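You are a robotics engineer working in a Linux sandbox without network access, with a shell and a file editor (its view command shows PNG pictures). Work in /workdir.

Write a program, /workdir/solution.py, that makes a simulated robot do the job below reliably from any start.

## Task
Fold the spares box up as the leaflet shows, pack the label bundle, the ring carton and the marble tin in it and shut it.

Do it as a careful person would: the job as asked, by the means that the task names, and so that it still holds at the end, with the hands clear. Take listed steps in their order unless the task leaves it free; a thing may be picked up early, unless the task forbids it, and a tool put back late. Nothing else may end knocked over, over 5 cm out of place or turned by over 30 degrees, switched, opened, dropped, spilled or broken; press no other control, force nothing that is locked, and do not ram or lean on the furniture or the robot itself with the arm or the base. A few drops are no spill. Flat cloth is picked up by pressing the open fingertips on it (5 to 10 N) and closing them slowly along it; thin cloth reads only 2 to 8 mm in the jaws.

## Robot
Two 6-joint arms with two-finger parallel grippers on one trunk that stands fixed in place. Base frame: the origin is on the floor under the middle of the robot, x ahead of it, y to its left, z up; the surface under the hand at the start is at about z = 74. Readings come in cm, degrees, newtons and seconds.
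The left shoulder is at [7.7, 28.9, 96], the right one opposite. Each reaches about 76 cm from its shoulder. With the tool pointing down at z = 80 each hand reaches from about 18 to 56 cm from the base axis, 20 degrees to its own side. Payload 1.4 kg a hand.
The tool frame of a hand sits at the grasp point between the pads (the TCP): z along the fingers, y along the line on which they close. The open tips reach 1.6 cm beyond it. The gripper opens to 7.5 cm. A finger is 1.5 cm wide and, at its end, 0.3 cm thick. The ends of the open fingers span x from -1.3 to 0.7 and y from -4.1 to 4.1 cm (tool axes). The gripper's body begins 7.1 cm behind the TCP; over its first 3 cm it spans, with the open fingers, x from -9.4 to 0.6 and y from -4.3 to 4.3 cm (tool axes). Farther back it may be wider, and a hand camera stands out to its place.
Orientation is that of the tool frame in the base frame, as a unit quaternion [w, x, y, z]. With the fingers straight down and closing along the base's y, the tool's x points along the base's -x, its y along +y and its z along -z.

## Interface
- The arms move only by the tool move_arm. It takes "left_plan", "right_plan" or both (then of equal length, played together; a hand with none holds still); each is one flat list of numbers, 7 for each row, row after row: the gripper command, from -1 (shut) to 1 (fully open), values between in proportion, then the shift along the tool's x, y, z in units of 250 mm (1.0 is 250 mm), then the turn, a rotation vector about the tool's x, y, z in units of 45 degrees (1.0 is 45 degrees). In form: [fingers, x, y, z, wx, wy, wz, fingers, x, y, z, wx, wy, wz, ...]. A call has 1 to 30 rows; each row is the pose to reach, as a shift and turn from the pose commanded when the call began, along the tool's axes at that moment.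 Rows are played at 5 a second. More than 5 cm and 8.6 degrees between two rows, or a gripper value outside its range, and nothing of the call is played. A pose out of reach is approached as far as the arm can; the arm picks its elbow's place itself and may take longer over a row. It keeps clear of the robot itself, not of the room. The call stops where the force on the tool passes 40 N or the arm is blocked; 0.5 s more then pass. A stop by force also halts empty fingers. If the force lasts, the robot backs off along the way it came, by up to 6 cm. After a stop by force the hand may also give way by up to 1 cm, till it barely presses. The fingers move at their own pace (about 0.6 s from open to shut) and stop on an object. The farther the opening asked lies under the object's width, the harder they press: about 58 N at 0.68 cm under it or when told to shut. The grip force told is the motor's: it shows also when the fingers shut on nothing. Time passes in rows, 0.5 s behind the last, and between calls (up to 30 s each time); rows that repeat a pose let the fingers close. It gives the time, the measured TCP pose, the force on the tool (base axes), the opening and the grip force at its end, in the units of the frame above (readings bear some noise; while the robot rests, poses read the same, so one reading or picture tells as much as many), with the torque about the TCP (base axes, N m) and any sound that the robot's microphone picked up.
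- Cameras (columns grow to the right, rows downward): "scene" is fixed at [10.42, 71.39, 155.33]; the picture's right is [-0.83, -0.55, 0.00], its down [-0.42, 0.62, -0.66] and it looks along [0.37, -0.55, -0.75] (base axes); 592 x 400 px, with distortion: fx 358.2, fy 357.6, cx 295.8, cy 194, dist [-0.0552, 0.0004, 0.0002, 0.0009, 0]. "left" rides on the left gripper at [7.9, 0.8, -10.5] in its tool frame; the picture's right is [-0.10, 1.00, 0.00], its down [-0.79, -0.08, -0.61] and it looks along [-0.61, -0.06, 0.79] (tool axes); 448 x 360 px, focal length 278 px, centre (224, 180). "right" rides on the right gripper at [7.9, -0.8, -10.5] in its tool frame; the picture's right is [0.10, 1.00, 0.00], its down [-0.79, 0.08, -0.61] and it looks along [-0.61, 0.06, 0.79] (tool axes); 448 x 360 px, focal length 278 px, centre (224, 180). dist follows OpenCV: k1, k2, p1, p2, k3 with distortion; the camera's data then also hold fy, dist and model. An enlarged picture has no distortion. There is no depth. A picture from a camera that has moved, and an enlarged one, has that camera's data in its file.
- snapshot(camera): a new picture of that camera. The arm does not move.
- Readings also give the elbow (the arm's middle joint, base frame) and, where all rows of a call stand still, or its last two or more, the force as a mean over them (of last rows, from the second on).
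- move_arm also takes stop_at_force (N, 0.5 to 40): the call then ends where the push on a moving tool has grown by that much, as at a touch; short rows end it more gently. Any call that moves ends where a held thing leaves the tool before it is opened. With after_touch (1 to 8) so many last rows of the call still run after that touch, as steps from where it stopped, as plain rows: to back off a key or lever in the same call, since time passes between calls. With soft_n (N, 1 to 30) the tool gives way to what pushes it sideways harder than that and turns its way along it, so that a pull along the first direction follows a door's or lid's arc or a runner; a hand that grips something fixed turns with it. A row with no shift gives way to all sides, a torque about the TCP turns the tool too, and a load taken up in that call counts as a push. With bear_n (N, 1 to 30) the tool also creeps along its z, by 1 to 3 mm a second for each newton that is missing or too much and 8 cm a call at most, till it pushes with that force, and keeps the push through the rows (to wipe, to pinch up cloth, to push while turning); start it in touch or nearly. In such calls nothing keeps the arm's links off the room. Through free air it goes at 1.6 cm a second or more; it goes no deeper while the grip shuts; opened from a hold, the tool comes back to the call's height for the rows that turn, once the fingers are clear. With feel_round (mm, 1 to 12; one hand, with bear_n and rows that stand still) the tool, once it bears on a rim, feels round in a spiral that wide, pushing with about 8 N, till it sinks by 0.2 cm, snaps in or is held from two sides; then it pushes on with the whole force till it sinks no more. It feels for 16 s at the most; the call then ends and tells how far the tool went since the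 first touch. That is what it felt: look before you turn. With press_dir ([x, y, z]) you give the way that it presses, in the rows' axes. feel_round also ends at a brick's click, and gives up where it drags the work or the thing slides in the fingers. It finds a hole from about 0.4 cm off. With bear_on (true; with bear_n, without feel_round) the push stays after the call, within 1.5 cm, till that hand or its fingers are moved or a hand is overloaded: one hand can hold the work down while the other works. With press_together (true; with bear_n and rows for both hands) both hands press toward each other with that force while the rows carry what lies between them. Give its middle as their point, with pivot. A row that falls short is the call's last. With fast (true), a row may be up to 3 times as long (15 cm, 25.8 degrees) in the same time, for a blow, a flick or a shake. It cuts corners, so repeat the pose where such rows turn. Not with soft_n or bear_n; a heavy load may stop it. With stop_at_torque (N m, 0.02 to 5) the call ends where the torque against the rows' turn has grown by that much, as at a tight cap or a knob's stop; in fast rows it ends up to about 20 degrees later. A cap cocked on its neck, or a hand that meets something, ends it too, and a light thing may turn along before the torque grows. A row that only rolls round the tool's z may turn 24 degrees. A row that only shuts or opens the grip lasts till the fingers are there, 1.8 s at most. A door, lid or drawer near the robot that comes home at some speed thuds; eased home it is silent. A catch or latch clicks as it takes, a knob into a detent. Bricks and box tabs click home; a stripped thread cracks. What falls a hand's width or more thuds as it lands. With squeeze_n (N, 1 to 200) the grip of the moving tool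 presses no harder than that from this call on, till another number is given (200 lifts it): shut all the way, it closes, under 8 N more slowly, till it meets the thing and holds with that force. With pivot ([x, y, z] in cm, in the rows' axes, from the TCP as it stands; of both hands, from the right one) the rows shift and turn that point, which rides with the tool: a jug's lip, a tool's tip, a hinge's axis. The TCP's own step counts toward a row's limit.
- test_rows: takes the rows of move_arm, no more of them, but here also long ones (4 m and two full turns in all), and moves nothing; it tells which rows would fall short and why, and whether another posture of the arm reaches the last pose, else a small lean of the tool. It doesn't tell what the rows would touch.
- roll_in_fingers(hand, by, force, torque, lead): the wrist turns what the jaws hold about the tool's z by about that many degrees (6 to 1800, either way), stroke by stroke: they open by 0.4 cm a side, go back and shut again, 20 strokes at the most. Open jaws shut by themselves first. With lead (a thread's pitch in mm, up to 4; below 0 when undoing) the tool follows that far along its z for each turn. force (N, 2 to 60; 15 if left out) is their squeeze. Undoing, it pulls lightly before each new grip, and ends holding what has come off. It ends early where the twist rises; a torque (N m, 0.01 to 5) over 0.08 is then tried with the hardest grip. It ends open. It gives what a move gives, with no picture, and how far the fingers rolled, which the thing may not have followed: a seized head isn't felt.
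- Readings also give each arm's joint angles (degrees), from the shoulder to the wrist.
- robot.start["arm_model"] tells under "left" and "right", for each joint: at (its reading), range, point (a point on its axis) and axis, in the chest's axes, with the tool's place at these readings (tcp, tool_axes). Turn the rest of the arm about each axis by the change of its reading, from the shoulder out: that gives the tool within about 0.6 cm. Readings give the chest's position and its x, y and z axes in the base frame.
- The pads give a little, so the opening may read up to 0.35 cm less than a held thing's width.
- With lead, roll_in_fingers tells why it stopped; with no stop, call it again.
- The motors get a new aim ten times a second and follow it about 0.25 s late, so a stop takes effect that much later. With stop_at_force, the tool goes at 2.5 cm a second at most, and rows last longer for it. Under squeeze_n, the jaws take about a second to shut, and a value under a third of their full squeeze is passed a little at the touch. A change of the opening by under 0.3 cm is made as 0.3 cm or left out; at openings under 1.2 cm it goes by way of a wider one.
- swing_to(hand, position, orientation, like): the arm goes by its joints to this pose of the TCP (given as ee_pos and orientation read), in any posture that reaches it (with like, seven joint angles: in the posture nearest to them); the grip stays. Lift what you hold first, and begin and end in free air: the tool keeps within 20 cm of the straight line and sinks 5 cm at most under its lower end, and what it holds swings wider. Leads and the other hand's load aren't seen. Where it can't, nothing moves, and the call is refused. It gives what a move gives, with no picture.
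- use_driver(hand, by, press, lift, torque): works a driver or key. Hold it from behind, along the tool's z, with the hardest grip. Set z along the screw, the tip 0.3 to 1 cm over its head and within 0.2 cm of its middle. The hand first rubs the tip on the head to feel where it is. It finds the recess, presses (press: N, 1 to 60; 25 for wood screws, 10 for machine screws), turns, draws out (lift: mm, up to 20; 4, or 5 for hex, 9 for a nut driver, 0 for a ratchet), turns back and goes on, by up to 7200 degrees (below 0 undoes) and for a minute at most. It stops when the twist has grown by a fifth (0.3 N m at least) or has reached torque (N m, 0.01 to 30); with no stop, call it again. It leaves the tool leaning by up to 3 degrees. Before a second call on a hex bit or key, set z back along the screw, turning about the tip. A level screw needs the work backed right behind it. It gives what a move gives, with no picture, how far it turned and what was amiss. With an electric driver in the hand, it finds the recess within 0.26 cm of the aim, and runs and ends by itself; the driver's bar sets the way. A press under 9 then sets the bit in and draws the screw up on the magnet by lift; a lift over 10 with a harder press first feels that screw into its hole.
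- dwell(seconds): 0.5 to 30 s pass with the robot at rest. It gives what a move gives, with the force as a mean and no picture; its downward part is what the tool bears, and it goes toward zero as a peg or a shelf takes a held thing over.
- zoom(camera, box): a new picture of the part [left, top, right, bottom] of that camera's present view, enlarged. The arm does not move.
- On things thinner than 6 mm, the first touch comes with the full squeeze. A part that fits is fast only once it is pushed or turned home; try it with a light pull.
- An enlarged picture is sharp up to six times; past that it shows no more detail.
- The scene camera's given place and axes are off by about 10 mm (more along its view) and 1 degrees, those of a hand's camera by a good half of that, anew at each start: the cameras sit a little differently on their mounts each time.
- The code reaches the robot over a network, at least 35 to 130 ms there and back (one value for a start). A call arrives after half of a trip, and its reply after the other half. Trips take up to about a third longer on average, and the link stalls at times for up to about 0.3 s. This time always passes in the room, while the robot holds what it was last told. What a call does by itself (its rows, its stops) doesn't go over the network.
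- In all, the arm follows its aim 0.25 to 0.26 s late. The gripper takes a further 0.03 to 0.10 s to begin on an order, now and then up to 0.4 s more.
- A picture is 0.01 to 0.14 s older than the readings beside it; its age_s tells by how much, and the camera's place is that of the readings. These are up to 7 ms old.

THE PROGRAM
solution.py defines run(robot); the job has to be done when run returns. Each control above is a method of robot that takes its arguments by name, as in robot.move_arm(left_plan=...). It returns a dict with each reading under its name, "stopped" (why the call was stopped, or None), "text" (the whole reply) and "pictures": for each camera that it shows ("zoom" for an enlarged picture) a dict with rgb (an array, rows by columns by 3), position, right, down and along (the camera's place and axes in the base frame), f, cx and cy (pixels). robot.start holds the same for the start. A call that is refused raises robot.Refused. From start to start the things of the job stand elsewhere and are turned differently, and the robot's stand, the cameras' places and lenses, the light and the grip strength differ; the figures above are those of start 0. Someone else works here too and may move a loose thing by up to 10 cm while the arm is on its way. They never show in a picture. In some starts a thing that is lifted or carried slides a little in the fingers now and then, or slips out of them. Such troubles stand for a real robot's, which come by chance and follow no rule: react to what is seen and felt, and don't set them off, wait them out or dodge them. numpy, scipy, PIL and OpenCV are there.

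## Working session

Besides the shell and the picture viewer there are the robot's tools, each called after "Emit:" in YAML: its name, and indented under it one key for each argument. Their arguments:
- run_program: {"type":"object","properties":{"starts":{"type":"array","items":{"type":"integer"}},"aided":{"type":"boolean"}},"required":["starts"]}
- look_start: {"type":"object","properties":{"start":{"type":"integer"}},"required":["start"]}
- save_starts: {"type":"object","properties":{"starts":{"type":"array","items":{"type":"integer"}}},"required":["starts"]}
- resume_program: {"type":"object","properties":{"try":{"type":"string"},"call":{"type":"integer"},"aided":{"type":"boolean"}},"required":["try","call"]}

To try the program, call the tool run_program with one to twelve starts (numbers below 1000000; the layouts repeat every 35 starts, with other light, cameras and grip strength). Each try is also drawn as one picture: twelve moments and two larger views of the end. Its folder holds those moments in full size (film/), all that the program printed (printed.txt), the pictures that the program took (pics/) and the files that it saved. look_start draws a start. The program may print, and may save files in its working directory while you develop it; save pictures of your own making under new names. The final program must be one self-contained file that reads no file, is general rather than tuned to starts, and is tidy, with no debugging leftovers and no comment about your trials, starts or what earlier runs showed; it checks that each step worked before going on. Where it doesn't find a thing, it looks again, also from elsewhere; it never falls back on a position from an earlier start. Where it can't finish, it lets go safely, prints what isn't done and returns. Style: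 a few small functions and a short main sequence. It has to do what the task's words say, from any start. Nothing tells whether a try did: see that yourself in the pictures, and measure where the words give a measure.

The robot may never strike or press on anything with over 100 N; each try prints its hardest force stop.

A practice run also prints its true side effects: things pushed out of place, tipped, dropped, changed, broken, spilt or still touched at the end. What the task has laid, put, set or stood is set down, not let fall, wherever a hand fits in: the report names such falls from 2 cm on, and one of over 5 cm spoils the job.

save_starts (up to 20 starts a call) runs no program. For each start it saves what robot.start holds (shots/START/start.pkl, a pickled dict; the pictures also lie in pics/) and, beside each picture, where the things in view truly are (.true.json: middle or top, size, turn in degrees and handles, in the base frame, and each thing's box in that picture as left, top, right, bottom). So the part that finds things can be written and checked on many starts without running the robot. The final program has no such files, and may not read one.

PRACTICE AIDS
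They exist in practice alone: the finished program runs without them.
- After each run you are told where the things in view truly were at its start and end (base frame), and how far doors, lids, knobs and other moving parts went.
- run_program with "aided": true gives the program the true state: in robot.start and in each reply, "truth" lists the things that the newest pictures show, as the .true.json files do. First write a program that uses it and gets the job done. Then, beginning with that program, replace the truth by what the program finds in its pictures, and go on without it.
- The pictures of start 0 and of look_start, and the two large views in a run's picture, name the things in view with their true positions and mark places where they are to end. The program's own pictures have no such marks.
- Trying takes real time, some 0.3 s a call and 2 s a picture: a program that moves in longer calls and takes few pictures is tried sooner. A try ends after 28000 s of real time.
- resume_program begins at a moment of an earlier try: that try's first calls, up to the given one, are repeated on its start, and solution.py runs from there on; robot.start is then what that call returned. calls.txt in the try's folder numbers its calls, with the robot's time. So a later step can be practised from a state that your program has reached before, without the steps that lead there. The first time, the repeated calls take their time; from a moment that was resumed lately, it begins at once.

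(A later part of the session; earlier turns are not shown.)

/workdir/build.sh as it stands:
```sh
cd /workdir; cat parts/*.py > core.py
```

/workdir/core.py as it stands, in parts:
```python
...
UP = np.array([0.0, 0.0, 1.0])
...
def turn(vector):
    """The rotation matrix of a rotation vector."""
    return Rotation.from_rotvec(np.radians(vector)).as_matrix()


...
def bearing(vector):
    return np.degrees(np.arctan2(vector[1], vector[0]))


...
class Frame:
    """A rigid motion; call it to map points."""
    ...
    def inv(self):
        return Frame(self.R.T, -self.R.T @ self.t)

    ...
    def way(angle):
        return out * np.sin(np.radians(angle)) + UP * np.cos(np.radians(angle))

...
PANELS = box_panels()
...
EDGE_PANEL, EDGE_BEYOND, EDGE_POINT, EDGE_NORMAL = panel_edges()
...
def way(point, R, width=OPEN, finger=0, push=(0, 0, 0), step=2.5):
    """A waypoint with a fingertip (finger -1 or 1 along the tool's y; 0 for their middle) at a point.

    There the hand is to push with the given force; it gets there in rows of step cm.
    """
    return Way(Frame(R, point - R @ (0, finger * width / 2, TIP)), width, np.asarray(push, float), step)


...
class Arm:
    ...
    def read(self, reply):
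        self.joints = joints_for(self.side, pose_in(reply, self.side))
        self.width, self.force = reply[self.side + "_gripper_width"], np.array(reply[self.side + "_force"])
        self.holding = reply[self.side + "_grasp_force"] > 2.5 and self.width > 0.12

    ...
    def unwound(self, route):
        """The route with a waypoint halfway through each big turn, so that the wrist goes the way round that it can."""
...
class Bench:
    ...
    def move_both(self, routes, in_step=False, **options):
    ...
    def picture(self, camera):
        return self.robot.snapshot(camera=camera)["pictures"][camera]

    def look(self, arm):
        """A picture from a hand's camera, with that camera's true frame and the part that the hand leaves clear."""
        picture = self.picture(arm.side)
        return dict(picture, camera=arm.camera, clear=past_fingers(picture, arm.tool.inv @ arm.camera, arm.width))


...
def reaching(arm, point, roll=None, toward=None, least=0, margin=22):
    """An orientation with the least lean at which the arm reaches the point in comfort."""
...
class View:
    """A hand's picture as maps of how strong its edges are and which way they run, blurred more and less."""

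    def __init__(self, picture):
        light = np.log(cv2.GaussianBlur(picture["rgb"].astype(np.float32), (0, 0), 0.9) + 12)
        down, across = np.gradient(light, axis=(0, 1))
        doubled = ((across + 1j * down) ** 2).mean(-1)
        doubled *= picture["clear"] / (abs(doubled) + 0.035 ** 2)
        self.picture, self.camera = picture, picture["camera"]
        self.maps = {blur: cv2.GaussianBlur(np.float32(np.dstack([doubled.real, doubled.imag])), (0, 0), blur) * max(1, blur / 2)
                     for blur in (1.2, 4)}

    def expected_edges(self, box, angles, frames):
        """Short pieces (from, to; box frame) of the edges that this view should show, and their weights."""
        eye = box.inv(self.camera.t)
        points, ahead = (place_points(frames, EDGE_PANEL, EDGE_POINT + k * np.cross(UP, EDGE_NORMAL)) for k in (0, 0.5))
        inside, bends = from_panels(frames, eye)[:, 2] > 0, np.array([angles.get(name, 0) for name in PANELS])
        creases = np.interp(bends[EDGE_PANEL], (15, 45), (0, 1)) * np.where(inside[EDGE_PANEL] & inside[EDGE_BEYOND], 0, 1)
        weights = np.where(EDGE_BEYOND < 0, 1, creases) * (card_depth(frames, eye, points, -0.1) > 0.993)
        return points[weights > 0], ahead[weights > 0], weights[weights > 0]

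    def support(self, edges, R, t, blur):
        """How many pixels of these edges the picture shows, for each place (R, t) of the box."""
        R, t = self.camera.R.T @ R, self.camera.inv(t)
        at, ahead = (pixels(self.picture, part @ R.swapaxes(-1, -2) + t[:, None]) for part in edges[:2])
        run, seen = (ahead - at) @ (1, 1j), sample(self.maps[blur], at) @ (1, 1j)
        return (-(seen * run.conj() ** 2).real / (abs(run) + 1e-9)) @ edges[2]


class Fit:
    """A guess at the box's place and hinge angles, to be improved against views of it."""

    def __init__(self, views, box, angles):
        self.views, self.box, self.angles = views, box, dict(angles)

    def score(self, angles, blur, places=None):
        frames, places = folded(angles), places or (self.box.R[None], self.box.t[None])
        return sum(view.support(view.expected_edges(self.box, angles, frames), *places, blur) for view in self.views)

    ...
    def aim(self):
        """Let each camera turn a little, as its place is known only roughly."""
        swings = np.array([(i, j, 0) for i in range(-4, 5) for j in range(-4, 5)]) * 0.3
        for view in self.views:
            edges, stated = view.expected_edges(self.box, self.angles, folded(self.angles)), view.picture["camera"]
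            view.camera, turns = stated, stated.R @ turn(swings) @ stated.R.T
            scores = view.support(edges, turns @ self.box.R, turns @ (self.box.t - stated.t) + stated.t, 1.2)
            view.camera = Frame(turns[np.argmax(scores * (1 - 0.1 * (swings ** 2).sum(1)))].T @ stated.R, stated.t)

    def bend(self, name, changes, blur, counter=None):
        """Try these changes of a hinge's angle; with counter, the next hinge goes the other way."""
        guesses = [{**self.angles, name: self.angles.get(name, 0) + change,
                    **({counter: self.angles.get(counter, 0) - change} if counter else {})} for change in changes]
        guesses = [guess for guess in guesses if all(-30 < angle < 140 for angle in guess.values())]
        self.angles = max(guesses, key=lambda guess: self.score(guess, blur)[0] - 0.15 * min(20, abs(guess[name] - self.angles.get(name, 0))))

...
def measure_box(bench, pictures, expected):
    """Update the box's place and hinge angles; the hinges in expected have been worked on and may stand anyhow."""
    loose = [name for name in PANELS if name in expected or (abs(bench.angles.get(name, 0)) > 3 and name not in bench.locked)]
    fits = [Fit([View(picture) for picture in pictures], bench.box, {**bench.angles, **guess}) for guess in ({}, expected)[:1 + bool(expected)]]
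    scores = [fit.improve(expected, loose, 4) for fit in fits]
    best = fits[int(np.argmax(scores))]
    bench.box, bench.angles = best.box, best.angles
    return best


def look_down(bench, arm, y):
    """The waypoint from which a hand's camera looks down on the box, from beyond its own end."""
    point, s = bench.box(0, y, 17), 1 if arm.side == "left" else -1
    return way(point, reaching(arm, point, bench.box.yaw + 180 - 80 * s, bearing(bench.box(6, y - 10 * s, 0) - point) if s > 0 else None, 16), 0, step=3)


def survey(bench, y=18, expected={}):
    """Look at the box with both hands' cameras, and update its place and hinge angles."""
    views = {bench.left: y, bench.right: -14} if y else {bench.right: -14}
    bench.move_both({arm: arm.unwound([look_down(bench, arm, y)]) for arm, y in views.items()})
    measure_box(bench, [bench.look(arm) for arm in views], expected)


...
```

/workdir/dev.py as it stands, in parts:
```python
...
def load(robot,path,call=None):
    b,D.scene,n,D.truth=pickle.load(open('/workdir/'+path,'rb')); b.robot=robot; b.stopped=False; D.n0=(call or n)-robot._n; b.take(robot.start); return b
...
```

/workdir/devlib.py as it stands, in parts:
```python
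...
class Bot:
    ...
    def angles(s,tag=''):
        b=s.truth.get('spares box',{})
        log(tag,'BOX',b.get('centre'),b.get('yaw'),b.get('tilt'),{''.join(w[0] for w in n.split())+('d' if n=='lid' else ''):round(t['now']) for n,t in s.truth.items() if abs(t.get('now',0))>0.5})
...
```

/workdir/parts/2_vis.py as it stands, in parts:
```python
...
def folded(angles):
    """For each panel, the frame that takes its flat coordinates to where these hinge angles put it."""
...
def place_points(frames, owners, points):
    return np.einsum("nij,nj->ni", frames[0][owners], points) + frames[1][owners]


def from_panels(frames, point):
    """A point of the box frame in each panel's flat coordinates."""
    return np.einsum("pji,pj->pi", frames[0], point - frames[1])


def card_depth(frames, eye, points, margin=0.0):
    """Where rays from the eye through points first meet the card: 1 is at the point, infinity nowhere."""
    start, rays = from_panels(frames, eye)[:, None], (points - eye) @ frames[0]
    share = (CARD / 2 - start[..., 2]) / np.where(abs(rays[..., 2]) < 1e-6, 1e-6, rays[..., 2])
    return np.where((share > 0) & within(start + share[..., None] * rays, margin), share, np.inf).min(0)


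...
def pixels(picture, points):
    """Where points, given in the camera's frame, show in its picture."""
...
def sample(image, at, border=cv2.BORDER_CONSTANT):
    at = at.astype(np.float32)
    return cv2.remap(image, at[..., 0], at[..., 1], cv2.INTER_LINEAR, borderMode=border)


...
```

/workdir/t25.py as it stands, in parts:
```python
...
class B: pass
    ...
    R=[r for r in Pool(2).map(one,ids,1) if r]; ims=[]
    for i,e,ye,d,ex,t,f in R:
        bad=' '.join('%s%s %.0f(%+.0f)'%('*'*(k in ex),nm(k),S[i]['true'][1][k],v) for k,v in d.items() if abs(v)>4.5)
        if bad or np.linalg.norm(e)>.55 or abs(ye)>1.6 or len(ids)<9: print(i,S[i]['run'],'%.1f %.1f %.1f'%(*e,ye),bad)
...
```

```bash
cd /workdir; cat > parts/4z_survey.py <<'EOF'
# ---------------------------------------------------------------- measuring the half-folded box

class View:
    """A hand's picture as maps of how strong its edges are and which way they run, blurred more and less."""

    def __init__(self, picture):
        light = np.log(cv2.GaussianBlur(picture["rgb"].astype(np.float32), (0, 0), 0.9) + 12)
        down, across = np.gradient(light, axis=(0, 1))
        doubled = ((across + 1j * down) ** 2).mean(-1)
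        doubled *= picture["clear"] / (abs(doubled) + 0.035 ** 2)
        layers = np.float32(np.dstack([doubled.real, doubled.imag, picture["clear"]]))
        self.picture, self.camera = picture, picture["camera"]
        self.maps = {blur: cv2.GaussianBlur(layers, (0, 0), blur) * np.float32([gain, gain, 1]) for blur, gain in ((1.2, 1), (4, 2))}

    def expected_edges(self, box, angles, frames, blur):
        """Short pieces (from, to; box frame) of the edges that this view should show, weighted so that no line counts twice."""
        camera = box.inv @ self.camera
        ends = np.array([place_points(frames, EDGE_PANEL, EDGE_POINT + k * np.cross(UP, EDGE_NORMAL)) for k in (0, 0.5)])
        inside, bends = from_panels(frames, camera.t)[:, 2] > 0, np.array([angles.get(name, 0) for name in PANELS])
        creases = np.interp(bends[EDGE_PANEL], (15, 45), (0, 1)) * np.where(inside[EDGE_PANEL] & inside[EDGE_BEYOND], INNER, 1)
        at, ahead = pixels(self.picture, camera.inv(ends)) @ (1, 1j)
        weights = np.where(EDGE_BEYOND < 0, 1, creases) * (card_depth(frames, camera.t, ends[0], -0.1) > 0.993)
        shown = (weights > 0) & (abs(at - (224 + 135j)) < 270)
        at, run, weights = at[shown].astype(np.complex64), (ahead - at)[shown].astype(np.complex64) + 1e-6, weights[shown]
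        apart = (at[:, None] - at) / run
        crowd = (np.maximum(1 - abs(apart.real), 0) * np.maximum(1 - abs(apart.imag * run) / (2 * blur + 3.5), 0)) @ np.float32(weights)
        return ends[0, shown], ends[1, shown], weights / np.maximum(crowd, 1)

    def support(self, edges, R, t, blur):
        """How many pixels of these edges the picture shows, for each place (R, t) of the box."""
        R, t = self.camera.R.T @ R, self.camera.inv(t)
        at, ahead = (pixels(self.picture, part @ R.swapaxes(-1, -2) + t[:, None]) for part in edges[:2])
        run, seen = (ahead - at) @ (1, 1j) + 1e-6, sample(self.maps[blur], at)
        return (-((seen[..., :2] @ (1, 1j)) * run.conj() / run).real - BASE * seen[..., 2]) * abs(run) @ edges[2]


import os
BASE, INNER, PULL = (float(os.environ.get(k, v)) for k, v in (("BASE", 0.15), ("INNER", 0), ("PULL", 0.3)))
STOPS = {"side": 97, "ear": 110, "wing": 112}


class Fit:
    """A guess at the box's place and hinge angles, to be improved against views of it."""

    def __init__(self, views, box, angles):
        self.views, self.box, self.angles, self.prior = views, box, dict(angles), angles

    def score(self, angles, blur, places=None):
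        frames, places = folded(angles), places or (self.box.R[None], self.box.t[None])
        doubt = PULL * sum(min(abs(angle - self.prior.get(name, 0)), 25) for name, angle in angles.items())
        return sum(view.support(view.expected_edges(self.box, angles, frames, blur), *places, blur) for view in self.views) - doubt

    def shift(self, reach, twist, count, blur):
        grid = np.stack(np.meshgrid(*[np.linspace(-1, 1, count)] * 2, np.linspace(-1, 1, count // 2 | 1)), -1).reshape(-1, 3)
        R, t = turn(np.outer(twist * grid[:, 2], UP)) @ self.box.R, self.box.t + grid * (reach, reach, 0)
        best = np.argmax(self.score(self.angles, blur, (R, t)) - 40 * (blur > 2) * np.linalg.norm(grid, axis=1))
        self.box = Frame(R[best], t[best])

    def aim(self):
        """Let each camera turn a little, as its place is known only roughly."""
        swings = np.array([(i, j, 0) for i in range(-4, 5) for j in range(-4, 5)]) * 0.3
        for view in self.views:
            edges, stated = view.expected_edges(self.box, self.angles, folded(self.angles), 1.2), view.picture["camera"]
            view.camera, turns = stated, stated.R @ turn(swings) @ stated.R.T
            scores = view.support(edges, turns @ self.box.R, turns @ (self.box.t - stated.t) + stated.t, 1.2)
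            view.camera = Frame(turns[np.argmax(scores * (1 - 0.1 * (swings ** 2).sum(1)))].T @ stated.R, stated.t)

    def bend(self, name, changes, blur, counter=None):
        """Try these changes of a hinge's angle; with counter, the next hinge goes the other way."""
        guesses = [{**self.angles, name: self.angles.get(name, 0) + change,
                    **({counter: self.angles.get(counter, 0) - change} if counter else {})} for change in changes]
        guesses = [guess for guess in guesses if all(-8 < angle < STOPS.get(name[0], 99) for name, angle in guess.items())]
        self.angles = max(guesses or [self.angles], key=lambda guess: self.score(guess, blur)[0])

    def improve(self, worked, loose, reach):
        self.shift(reach, 2.5 * reach, int(3.4 * reach) | 1, 4)
        self.shift(0.6, 2, 7, 1.2)
        for name in worked:
            self.bend(name, np.arange(-120, 121, 4), 4)
        for changes, blur in ((np.arange(-15, 16, 3), 4), (np.arange(-4, 4.1, 1), 1.2)):
            for name in loose:
                self.bend(name, changes, blur)
                if name in CHAINS and name in worked:
                    self.bend(name, 2 * changes, blur, CHAINS[name])
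            self.shift(0.45, 1, 7, 1.2)
            self.aim()
        return self.score(self.angles, 1.2)[0]


CHAINS = {"front": "top", "top": "inner", "back": "lid"}


def measure_box(bench, pictures, expected):
    """Update the box's place and hinge angles; the hinges in expected have been worked on and may stand anyhow."""
    loose = [name for name in PANELS if name in expected or (abs(bench.angles.get(name, 0)) > 3 and name not in bench.locked)]
    fits = [Fit([View(picture) for picture in pictures], bench.box, {**bench.angles, **guess}) for guess in ({}, expected)[:1 + bool(expected)]]
    scores = [fit.improve(expected, loose, 4) for fit in fits]
    best = fits[int(np.argmax(scores))]
    bench.box, bench.angles = best.box, best.angles
    return best


def look_down(bench, arm, y):
    """The waypoint from which a hand's camera looks down on the box, from beyond its own end."""
    point, s = bench.box(0, y, 17), 1 if arm.side == "left" else -1
    return way(point, reaching(arm, point, bench.box.yaw + 180 - 80 * s, bearing(bench.box(6, y - 10 * s, 0) - point) if s > 0 else None, 16), 0, step=3)


def survey(bench, y=18, expected={}):
    """Look at the box with both hands' cameras, and update its place and hinge angles."""
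    views = {bench.left: y, bench.right: -14} if y else {bench.right: -14}
    bench.move_both({arm: arm.unwound([look_down(bench, arm, y)]) for arm, y in views.items()})
    measure_box(bench, [bench.look(arm) for arm in views], expected)


EOF
sh build.sh; time OMP_NUM_THREADS=1 python3 t25.py | cut -c1-200
```

```text
2 098_start0 0.3 0.1 0.3 *e-+ -13(+6) *e-- -13(+6)
4 098_start0 0.5 0.2 0.0 *e++ -7(+7) *e+- -7(+7)
6 098_start0 0.2 0.3 0.0 s- 74(+10)
7 098_start0 0.3 0.2 0.0 *e++ 92(-5) s+ 73(+12)
11 098_start0 0.3 -0.1 -1.0 e-+ 90(-5)
19 098_start1 0.3 -0.2 1.0 *e-- -11(+8) *s- 83(+13) *e-+ -11(+10)
22 098_start1 -0.2 -0.0 0.0 s- 72(+6)
24 098_start1 0.3 -0.1 0.0 e-+ 89(-5)
25 098_start1 0.3 -0.2 0.0 s+ 84(-28) e++ 91(-17) *e+- 87(-88)
27 098_start1 0.2 -0.2 0.0 *inner 7(+5)
29 098_start1 -0.1 -0.2 0.7 *inner 72(+26) *top 31(-32) *front 50(+5) e-+ 89(-5)
33 098_start2 0.4 -0.1 -1.0 s- 5(-5)
36 098_start2 0.4 0.2 0.0 *e++ -7(+7) *e+- -7(+7)
37 098_start2 0.5 0.1 0.0 s+ 86(-5)
38 098_start2 0.2 0.2 -1.0 s- 73(+10)
39 098_start2 0.3 -0.1 -1.0 *e++ 92(-5) s+ 73(+12)
45 098_start2 0.1 -0.0 -1.0 top 24(+8)
49 098_start4 0.1 -0.4 0.0 s- 5(-5)
51 098_start4 0.1 -0.1 0.3 *e-+ -23(+16) *e-- -23(+19)
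53 098_start4 0.2 -0.2 0.0 *e++ -5(+5) *e+- -5(+5)
55 098_start4 0.2 -0.2 0.0 s- 74(+7) e-- -23(+19)
56 098_start4 0.0 -0.2 -1.0 e-- -23(+15)
57 098_start4 0.2 -0.0 0.0 e-+ 92(-6) s- 85(-7) e-- -17(+9)
58 098_start4 0.2 -0.3 -1.0 e++ 89(-5)
60 098_start4 0.1 -0.3 0.0 *front 37(+15) *top 24(-29)
67 098_start6 0.1 -0.2 0.0 *e++ -7(+7) *e+- -7(+7)
69 098_start6 -0.2 -0.2 0.0 s- 72(+11)
70 098_start6 -0.2 -0.3 0.0 *e++ 88(-98) s+ 73(+12)
71 098_start6 0.2 0.2 0.0 s- 83(-12)
80 099_start4 0.1 -0.1 0.0 *front 0(+12) *top 39(-16)
84 100_start4 0.1 -0.1 0.0 *top 26(-12) *inner 3(+9)
85 102_start12 0.1 -0.3 0.0 w- 9(-8)
87 103_start12 0.3 -0.3 0.0 *w- 44(+59)
88 103_start12 0.6 0.1 0.0 w+ 11(-10)
92 104_start12 0.1 -0.3 0.0 *w- 92(+19)
93 105_start12 -0.1 -0.4 0.0 *w- 92(+19)
94 105_start12 -0.0 -0.3 -0.4 w- 92(+19)
95 105_start12 0.1 -0.3 -0.0 w- 92(+19)
96 105_start12 0.2 -0.5 0.0 w- 92(+19)
97 105_start12 0.2 -0.1 0.0 w- 92(+19) w+ 101(+5)
98 105_start12 0.2 -0.5 1.0 w- 92(+10) w+ 101(+5)
99 105_start12 0.2 -0.3 1.0 w- 92(+18)
100 105_start12 0.2 -0.4 1.0 w- 92(+19) w+ 101(+5)
101 105_start12 0.2 -0.5 1.0 w- 92(+19) w+ 101(+5)
102 106_start12 0.1 -0.3 1.0 w- 92(+19)
103 106_start12 0.2 0.6 1.0 w- 92(+19) w+ 101(+5) flap 70(+7)
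104 107_start12 0.1 -0.1 1.0 w- 92(+19)
105 108_start12 0.1 -0.1 1.0 w- 92(+19)
106 108_start12 0.2 -0.1 0.0 *back 32(-5) *lid 0(+6) w- 92(+19) flap 69(+5)
107 108_start12 -0.3 -0.1 0.0 w- 92(-10) w+ 101(+7)
98 time 1.2 pos rms [0.22 0.22 0.54]
s- +2.2/1.4 | e-+ +0.8/7.1 | back -3.3/2.0 | e-- +3.2/2.6 | front +0.8/1.3 | w- +19.0/27.6 | top -1.7/2.3 | lid +3.2/4.1 | e++ +0.6/8.2 | w+ +0.8/3.1 | s+ +3.0/0.1 | flap -0.5/1.8 | inner +0.1/3.7 | e
real	1m3.735s
user	1m58.088s
sys	0m4.660s
```

```bash
cd /workdir; OMP_NUM_THREADS=1 python3 t25.py 93 25 70 6 60 87 | cut -c1-200
```

```text
93 105_start12 -0.1 -0.4 0.0 *w- 92(+19)
25 098_start1 0.3 -0.2 0.0 s+ 84(-28) e++ 91(-17) *e+- 87(-88)
70 098_start6 -0.2 -0.3 0.0 *e++ 88(-98) s+ 73(+12)
6 098_start0 0.2 0.3 0.0 s- 74(+10)
60 098_start4 0.1 -0.3 0.0 *front 37(+15) *top 24(-29)
87 103_start12 0.3 -0.3 0.0 *w- 44(+59)
6 time 1.5 pos rms [0.21 0.3  0.  ]
w- +39.1/30.2
```

View /workdir/my/a.png

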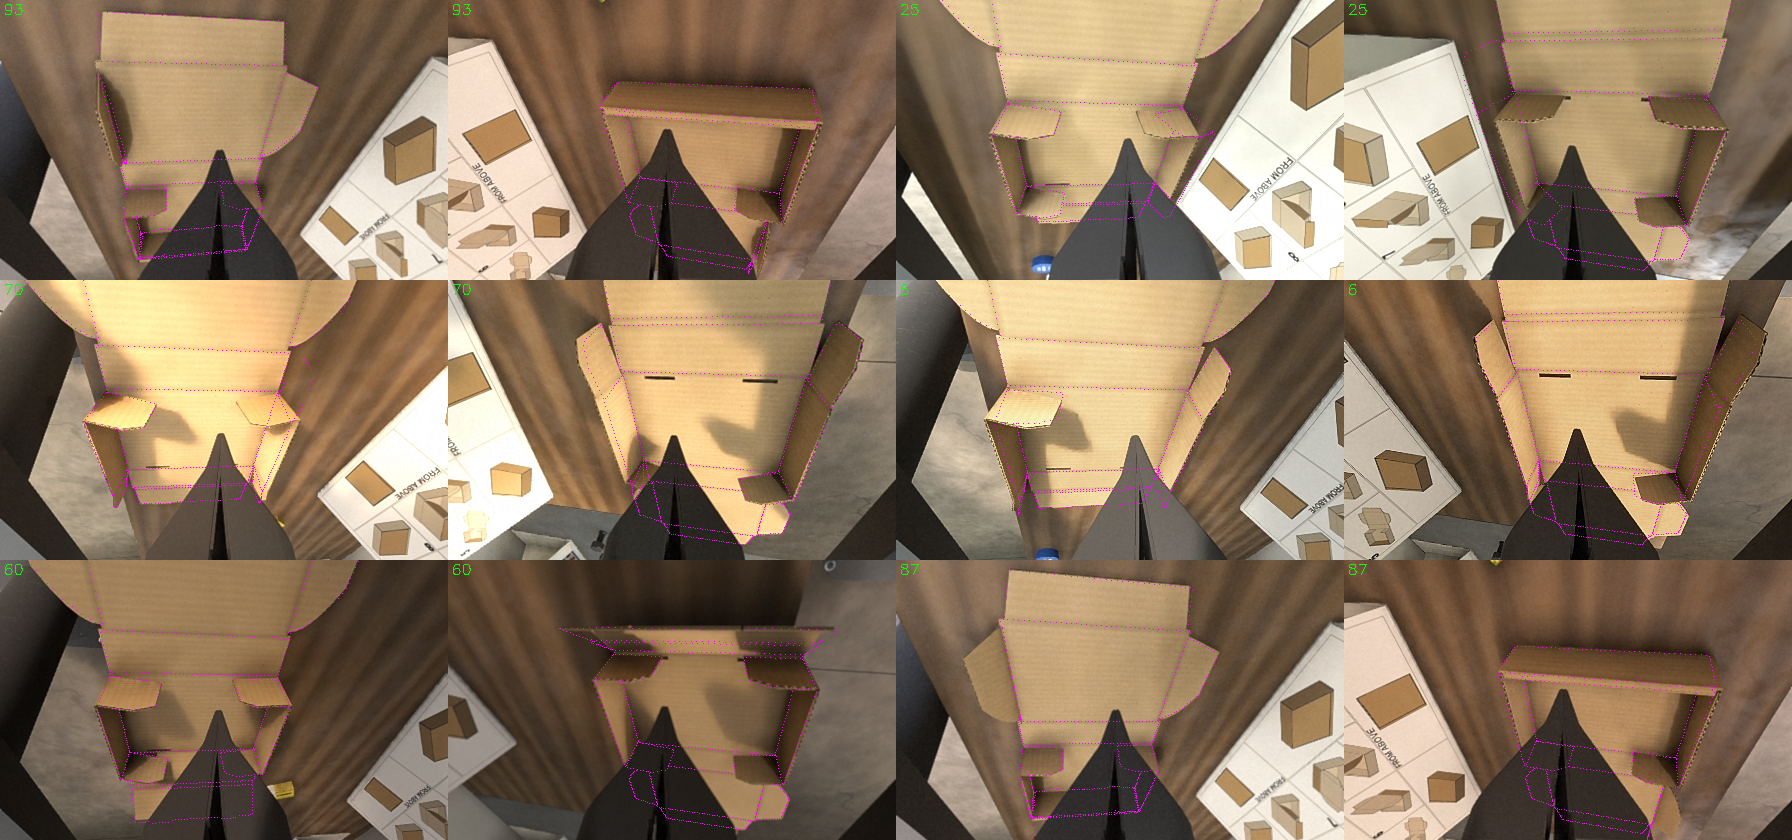

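```bash
cd /workdir; cat > t26.py <<'EOF'
import sys,pickle,numpy as np,cv2; sys.path.insert(0,'/workdir')
from core import *
S=pickle.load(open('my/surveys.pkl','rb'))
ims=[]
for i,k,(x,y) in ((93,0,(60,30)),(70,0,(200,60)),(25,0,(180,60)),(6,0,(60,80))):
    s=S[i]; p=s['pics'][k]; box,ang=s['true']; z=3
    im=cv2.resize(p['rgb'][y:y+150,x:x+150,::-1],None,fx=z,fy=z,interpolation=cv2.INTER_CUBIC); raw=im.copy()
    fr=folded(ang); cam=box.inv@p['camera']
    X=place_points(fr,EDGE_PANEL,EDGE_POINT); vis=card_depth(fr,cam.t,X,-0.1)>0.993
    for u,v in pixels(p,cam.inv(X[vis])):
        cv2.circle(im,(int((u-x+.5)*z),int((v-y+.5)*z)),1,(255,0,255),-1)
    m=View(p).maps[1.2][y:y+150,x:x+150]; e=np.uint8(np.clip(np.hypot(m[...,0],m[...,1])*255,0,255)); e=cv2.resize(np.dstack([e]*3),None,fx=z,fy=z)
    ims.append(np.vstack([im,e])); print(cam.t.round(1))
cv2.imwrite('my/a.png',np.hstack(ims))
EOF
python3 t26.py
```

```text
[-2.3 42.7 26.7]
[-2.5 29.  26.8]
[-3.3 27.9 26.9]
[-3.3 27.8 25.5]
```

View /workdir/my/a.png

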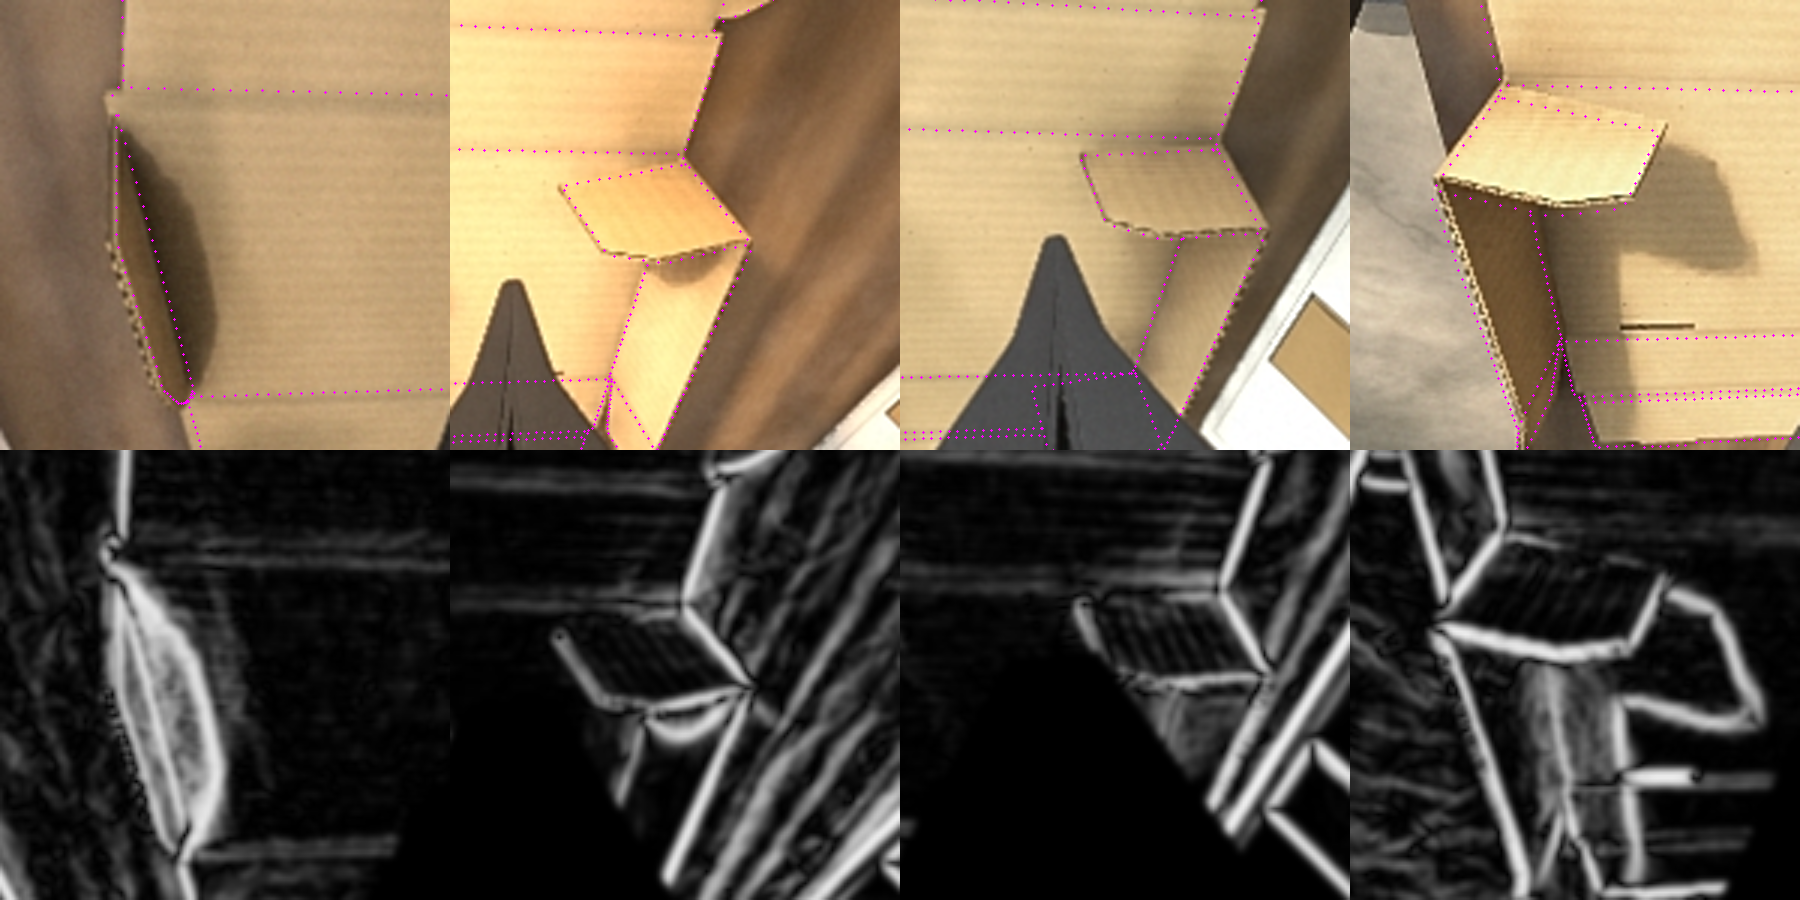

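```bash
cd /workdir; cat > t27.py <<'EOF'
import sys,pickle,numpy as np,cv2; sys.path.insert(0,'/workdir')
from core import *
S=pickle.load(open('my/surveys.pkl','rb'))
ims=[]
for i,k in ((93,0),(70,0),(25,1),(6,1),(60,1),(45,0),(87,1),(107,0)):
    p=S[i]['pics'][k]; L=np.log(cv2.GaussianBlur(p['rgb'].astype(np.float32),(0,0),1.2)+3)
    g=L@np.float32([-0.65,1,-0.35]); g=np.uint8(np.clip(128+(g-np.percentile(g[:270],75))*1000,0,255))
    ims.append(np.vstack([p['rgb'][:250,:,::-1],np.dstack([g]*3)[:250]]))
cv2.imwrite('my/a.png',np.vstack([np.hstack(ims[:4]),np.hstack(ims[4:])]))
EOF
python3 t27.py
```

```text
(no output)
```

View /workdir/my/a.png

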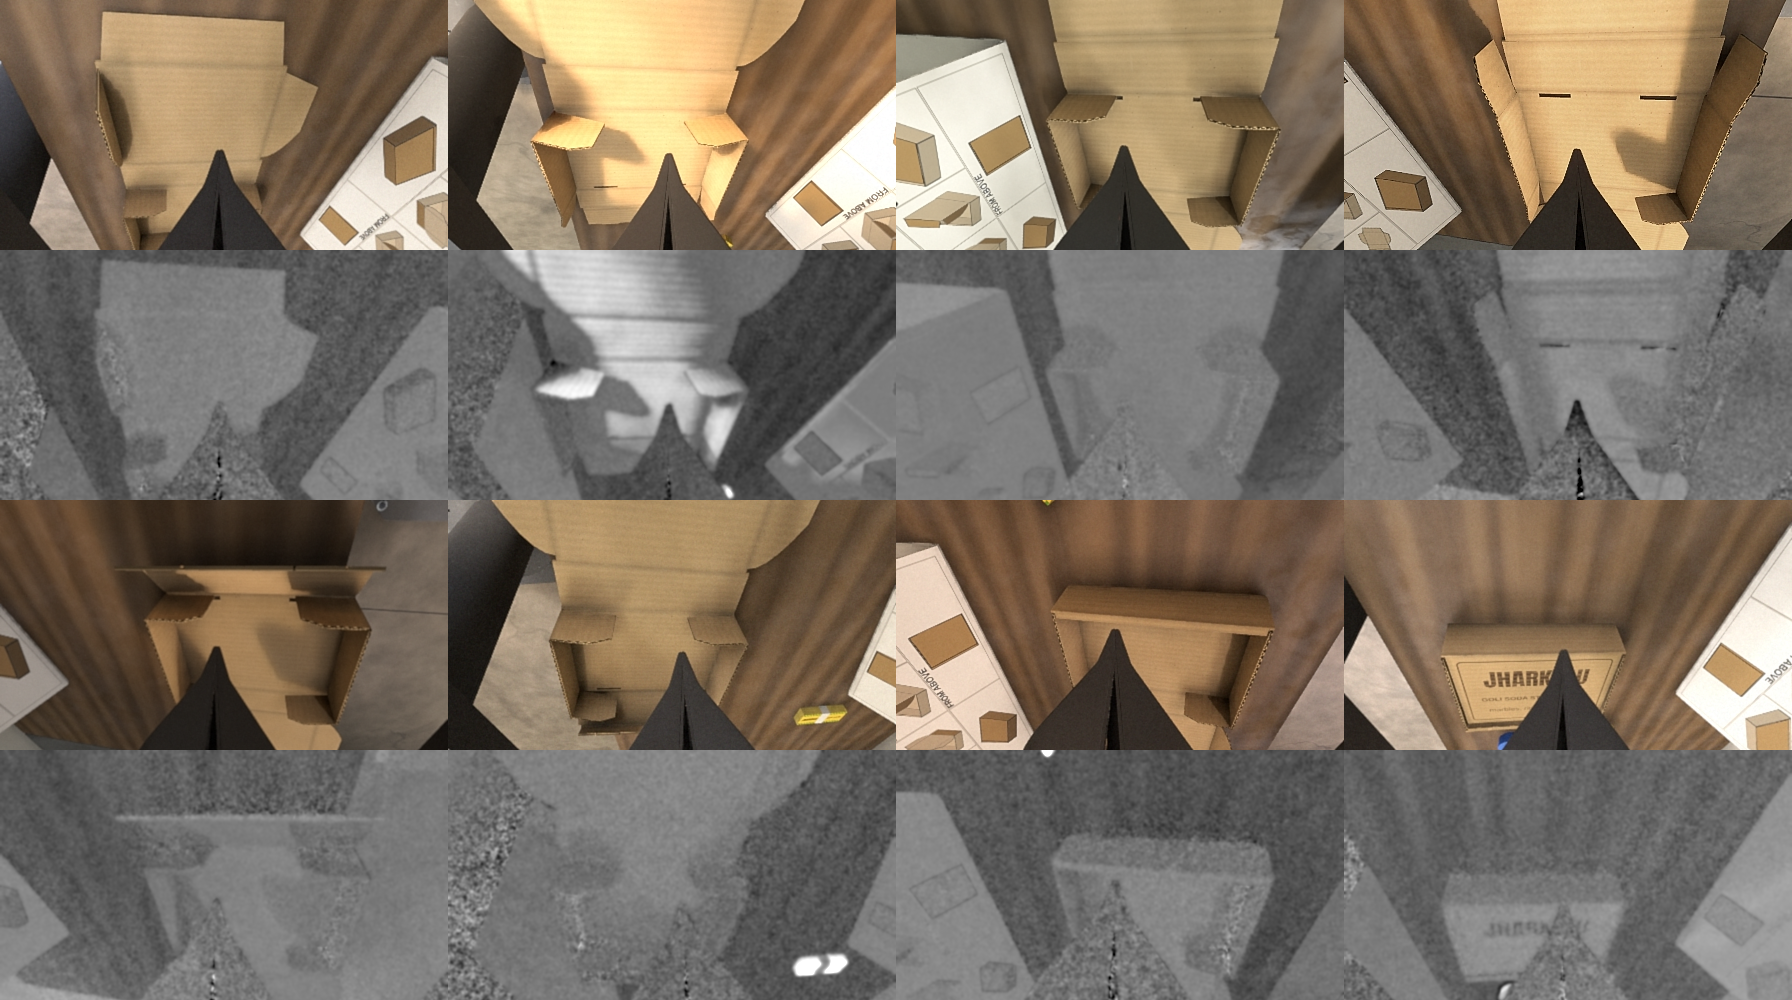

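```bash
cd /workdir; python3 - <<'EOF'
import re
s=open('parts/4z_survey.py').read()
s=s.replace('''        doubled *= picture["clear"] / (abs(doubled) + 0.035 ** 2)
        layers = np.float32(np.dstack([doubled.real, doubled.imag, picture["clear"]]))
        self.picture, self.camera = picture, picture["camera"]
        self.maps = {blur: cv2.GaussianBlur(layers, (0, 0), blur) * np.float32([gain, gain, 1]) for blur, gain in ((1.2, 1), (4, 2))}
''','''        doubled *= picture["clear"] / (abs(doubled) + SURR * cv2.GaussianBlur(abs(doubled), (0, 0), 4) + FLOOR ** 2)
        layers = np.float32(np.dstack([doubled.real, doubled.imag, picture["clear"]]))
        self.picture, self.camera = picture, picture["camera"]
        self.maps = {blur: (cv2.GaussianBlur(layers, (0, 0), blur) - np.float32([DOG, DOG, 0]) * cv2.GaussianBlur(layers, (0, 0), blur + WIDE))
                     * np.float32([gain * GAIN, gain * GAIN, 1]) for blur, gain in ((1.2, 1), (4, 2.5))}
''')
s=s.replace('''BASE, INNER, PULL = (float(os.environ.get(k, v)) for k, v in (("BASE", 0.15), ("INNER", 0), ("PULL", 0.3)))''','''BASE, INNER, PULL, SURR, FLOOR, DOG, WIDE, GAIN, PRE = (float(os.environ.get(k, v)) for k, v in (("BASE", 0.1), ("INNER", 0.5), ("PULL", 0.3), ("SURR", 0), ("FLOOR", 0.035), ("DOG", 1), ("WIDE", 5), ("GAIN", 1.6), ("PRE", 0.9)))''')
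s=s.replace('(0, 0), 0.9) + 12)','(0, 0), PRE) + 12)')
s=s.replace('all(-8 < angle < STOPS','all((-28 if name[0] == "ear" else -6) < angle < STOPS')
open('parts/4z_survey.py','w').write(s)
s=open('t25.py').read()
s=s.replace("    for i,e,ye,d,ex,t,f in R:\n","    import os; Q=os.environ.get('Q')\n    E=np.array([abs(d[k]) for i,e,ye,d,ex,t,f in R for k in ex if k in d and k not in('top','inner') and S[i]['true'][1][k]>3]); A=np.array([abs(v) for r in R for k,v in r[3].items() if k not in('top','inner')])\n    print('worked n %d >5: %d >10: %d mean %.2f | all >5: %d >10: %d | pos'%(len(E),(E>5).sum(),(E>10).sum(),np.minimum(E,15).mean(),(A>5).sum(),(A>10).sum()),np.sqrt(np.mean([np.r_[r[1],r[2]]**2 for r in R],0)).round(2))\n    if Q: sys.exit()\n    for i,e,ye,d,ex,t,f in R:\n")
s=s.replace("    b=B();","    import os\n    if os.environ.get('Q') and not ex: return None\n    b=B();")
open('t25.py','w').write(s)
EOF
sh build.sh; export OMP_NUM_THREADS=1 Q=1; for e in "DOG=0 GAIN=1 BASE=.15 INNER=0" "X=1" "INNER=0" "INNER=1" "SURR=1 GAIN=2.5" "FLOOR=0.02" "FLOOR=0.06 GAIN=2" "PRE=0.6 FLOOR=.045" "BASE=0" "PULL=0.8"; do echo -n "$e: "; env $e python3 t25.py; done
```

```text
DOG=0 GAIN=1 BASE=.15 INNER=0: worked n 56 >5: 10 >10: 9 mean 3.84 | all >5: 22 >10: 16 | pos [0.23 0.21 0.51]
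X=1: worked n 56 >5: 4 >10: 3 mean 2.14 | all >5: 10 >10: 5 | pos [0.22 0.22 0.51]
INNER=0: worked n 56 >5: 6 >10: 4 mean 2.39 | all >5: 15 >10: 7 | pos [0.21 0.22 0.47]
INNER=1: worked n 56 >5: 3 >10: 3 mean 2.14 | all >5: 8 >10: 4 | pos [0.22 0.21 0.47]
SURR=1 GAIN=2.5: worked n 56 >5: 5 >10: 3 mean 2.39 | all >5: 12 >10: 6 | pos [0.23 0.22 0.45]
FLOOR=0.02: worked n 56 >5: 3 >10: 3 mean 2.26 | all >5: 10 >10: 7 | pos [0.22 0.21 0.47]
FLOOR=0.06 GAIN=2: worked n 56 >5: 5 >10: 4 mean 2.43 | all >5: 10 >10: 5 | pos [0.23 0.21 0.52]
PRE=0.6 FLOOR=.045: 
Still running in the background as job /tmp/bash_jobs.1000/418bdb266450 (pid 15359).
```

```bash
cd /workdir; tail -3 /tmp/bash_jobs.1000/418bdb266450/stdout; cat t18.py | head -40; python3 t18.py; ls shots/0 shots/0/pics; python3 -c "
import json;d=json.load(open('shots/3/pics/000_scene.true.json'))
for t in (d if isinstance(d,list) else d['things']):
    if 'now' not in t: print(t)" | cut -c1-260
```

```text
PRE=0.6 FLOOR=.045: worked n 56 >5: 5 >10: 4 mean 2.43 | all >5: 13 >10: 8 | pos [0.21 0.24 0.47]
BASE=0: worked n 56 >5: 6 >10: 5 mean 2.66 | all >5: 13 >10: 7 | pos [0.22 0.22 0.49]
PULL=0.8: worked n 56 >5: 2 >10: 1 mean 1.72 | all >5: 4 >10: 2 | pos [0.22 0.21 0.52]
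import json,glob,numpy as np,cv2
from core import *
im=np.full((4*330,5*360,3),255,np.uint8)
for n in range(20):
    T={}
    for f in glob.glob(f'shots/{n}/pics/*.true.json'):
        t=json.load(open(f)); T.update({x['name']+str(x.get('centre') if 'spares' not in x['name'] and x['name'] not in('label bundle','ring carton','marble tin') else ''):x for x in (t if isinstance(t,list) else t['things'])})
    c=im[(n//5)*330:(n//5+1)*330,(n%5)*360:(n%5+1)*360]; P=lambda p:np.int32(np.c_[(62-p[:,1])*3.2,(95-p[:,0])*3.6])
    for k in range(-40,70,10): cv2.polylines(c,[P(np.array([[10,k],[90,k]]))],0,(200,200,200) if k else (120,120,120))
    for k in range(10,100,10): cv2.polylines(c,[P(np.array([[k,-48],[k,60]]))],0,(200,200,200))
    b=T['spares box']; F=on_table(*b['centre'][:2],b['yaw'])
    for G,col in ((F,(40,110,160)),(on_table(37.5,15,0),(0,200,0))):
        for p in PANELS.values(): cv2.polylines(c,[P(G(np.c_[np.array(p.corners),np.zeros(len(p.corners))]))],1,col)
    for k,t in T.items():
        if 'spares' in k or 'size' not in t or 'centre' not in t: continue
        G=on_table(*t['centre'][:2],t.get('yaw',0)); a,d=np.array(t['size'][:2])/2
        col={'label bundle':(0,200,230),'ring carton':(0,0,255),'marble tin':(255,0,0)}.get(k,(90,90,90))
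        cv2.fillPoly(c,[P(G(np.array([[a,d,0],[-a,d,0],[-a,-d,0],[a,-d,0]])))],col)
    cv2.putText(c,str(n),(5,20),0,.7,(0,0,0),2)
cv2.imwrite('my/a.png',im)
shots/0:
pics
start.pkl

shots/0/pics:
000_left.json
000_left.png
000_left.true.json
000_right.json
000_right.png
000_right.true.json
000_scene.json
000_scene.png
000_scene.true.json
{'name': 'spares box', 'centre': [29.1, 19.1, 74.1], 'size': [20.3, 15.8, 0.3], 'yaw': -3.0, 'tilt': 0, 'foot_top_z': [74.0, 74.3], 'box': [209, 134, 297, 215]}
{'name': 'label bundle', 'centre': [48.8, -14.5, 74.9], 'size': [9.2, 3.7, 1.8], 'yaw': 178.0, 'tilt': 0, 'foot_top_z': [74.0, 75.8], 'box': [388, 140, 414, 174]}
{'name': 'spares box inside', 'top': [29.1, 19.2, 74.3], 'size': [17.6, 12.1], 'yaw': -3.0}
{'name': 'ring carton', 'centre': [44.3, -6.4, 75.0], 'size': [7.0, 4.6, 2.1], 'yaw': -85.0, 'tilt': 0, 'foot_top_z': [74.0, 76.1], 'box': [350, 146, 382, 173]}
{'name': 'marble tin', 'centre': [24.8, -12.3, 75.0], 'size': [5.5, 5.5, 2.1], 'yaw': -108.0, 'tilt': 0, 'foot_top_z': [74.0, 76.1], 'box': [343, 224, 365, 246]}
{'name': 'spindle gear', 'centre': [33.9, -23.5, 77.5], 'size': [4.1, 4.1, 7.1], 'yaw': -90.0, 'tilt': 0, 'foot_top_z': [74.0, 81.1], 'box': [400, 220, 417, 233]}
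{'name': 'spindle gear', 'centre': [42.4, -23.5, 77.5], 'size': [4.1, 4.1, 7.1], 'yaw': -90.0, 'tilt': 0, 'foot_top_z': [74.0, 81.1]}
```

View /workdir/my/a.png

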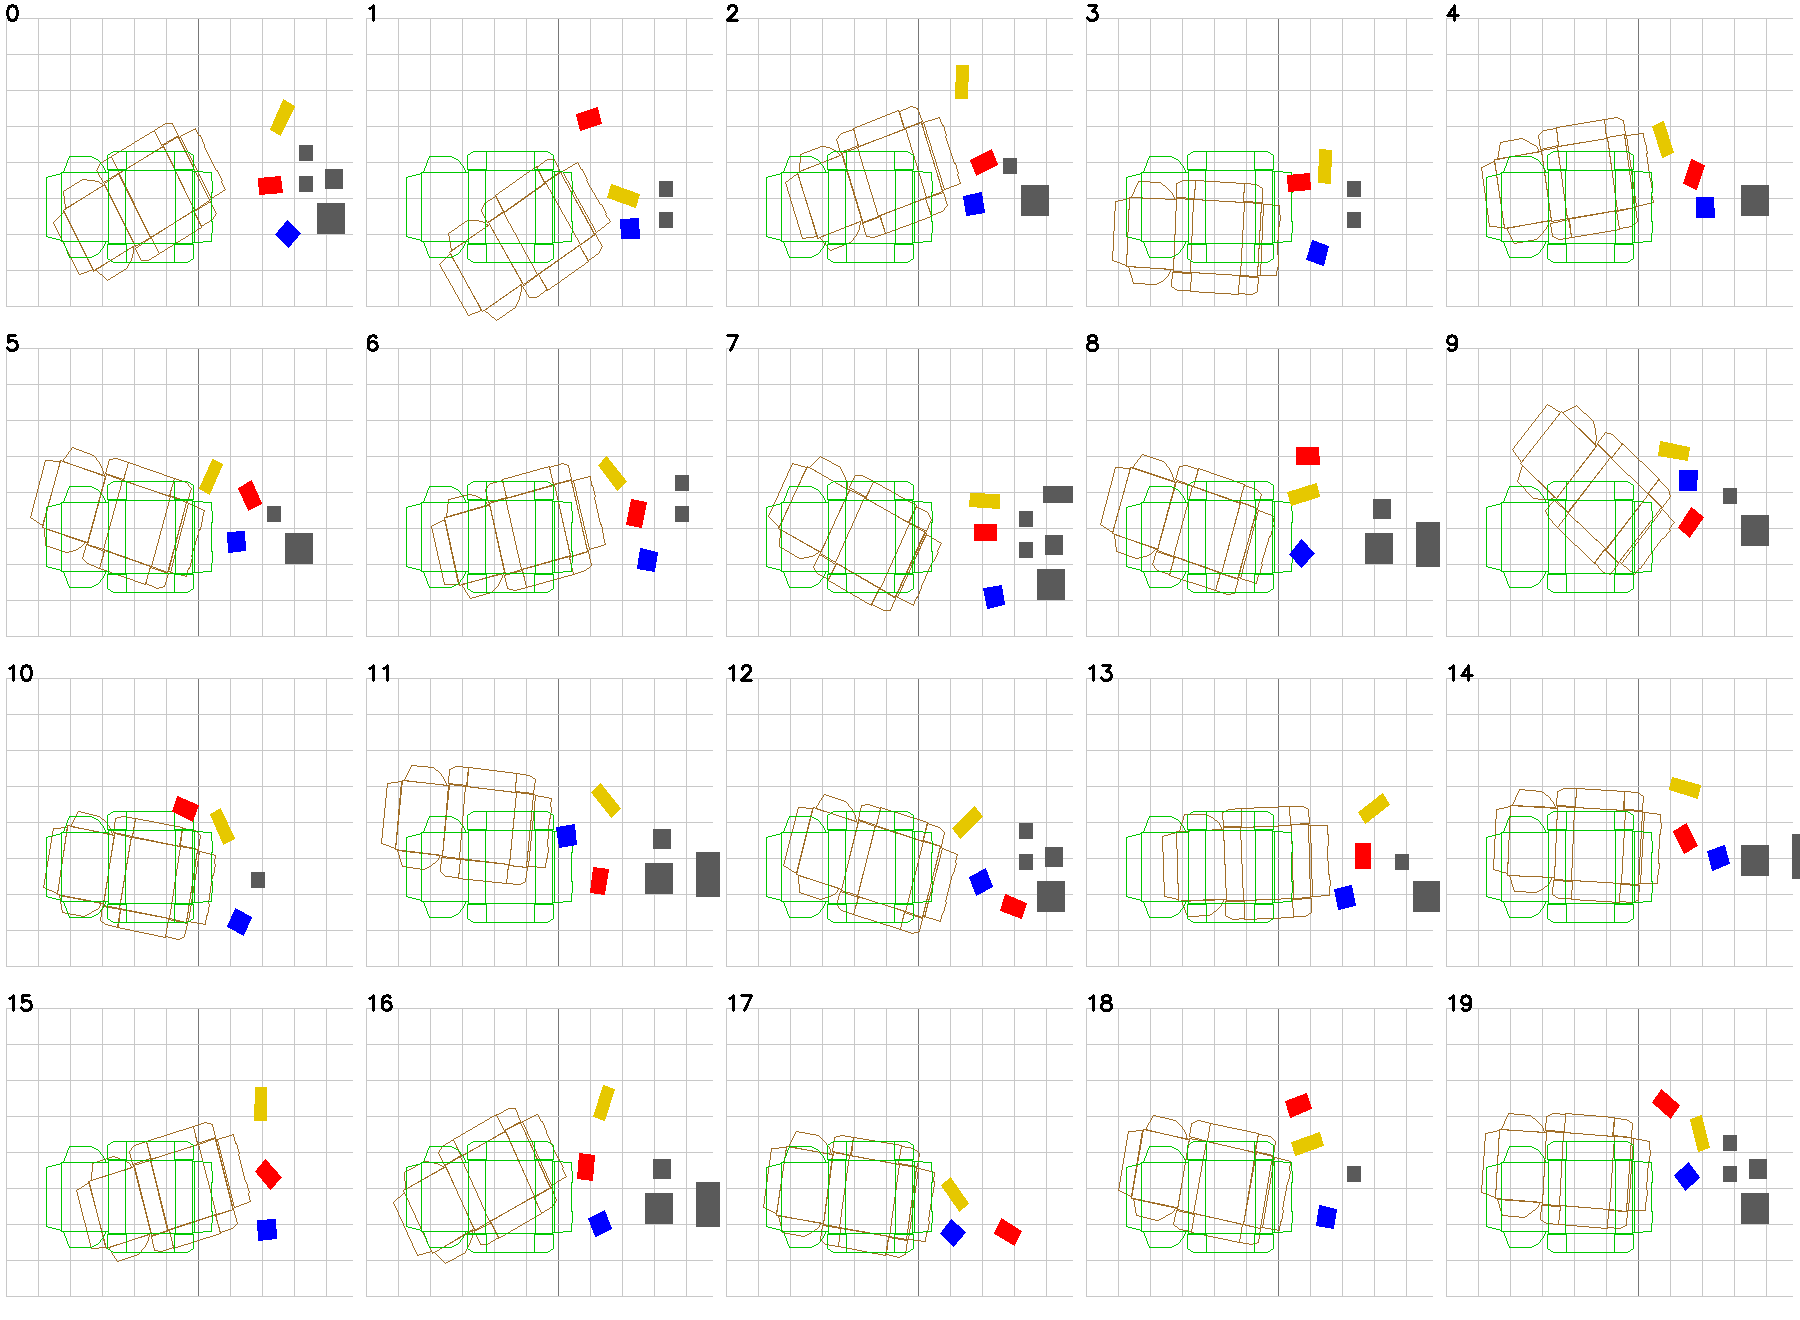

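```bash
cd /workdir; cat > t28.py <<'EOF'
import pickle,numpy as np,cv2
ims=[]
for n in range(20):
    s=pickle.load(open(f'shots/{n}/start.pkl','rb')); ims.append(cv2.resize(s['pictures']['right']['rgb'][:270,:,::-1],(358,216),interpolation=cv2.INTER_AREA))
cv2.imwrite('my/a.png',np.vstack([np.hstack(ims[k:k+5]) for k in range(0,20,5)]))
ims=[]
for n in range(20):
    s=pickle.load(open(f'shots/{n}/start.pkl','rb')); ims.append(s['pictures']['scene']['rgb'][30:280,200:558,::-1])
cv2.imwrite('my/b.png',np.vstack([np.hstack(ims[k:k+5]) for k in range(0,20,5)]))
EOF
python3 t28.py
```

```text
(no output)
```

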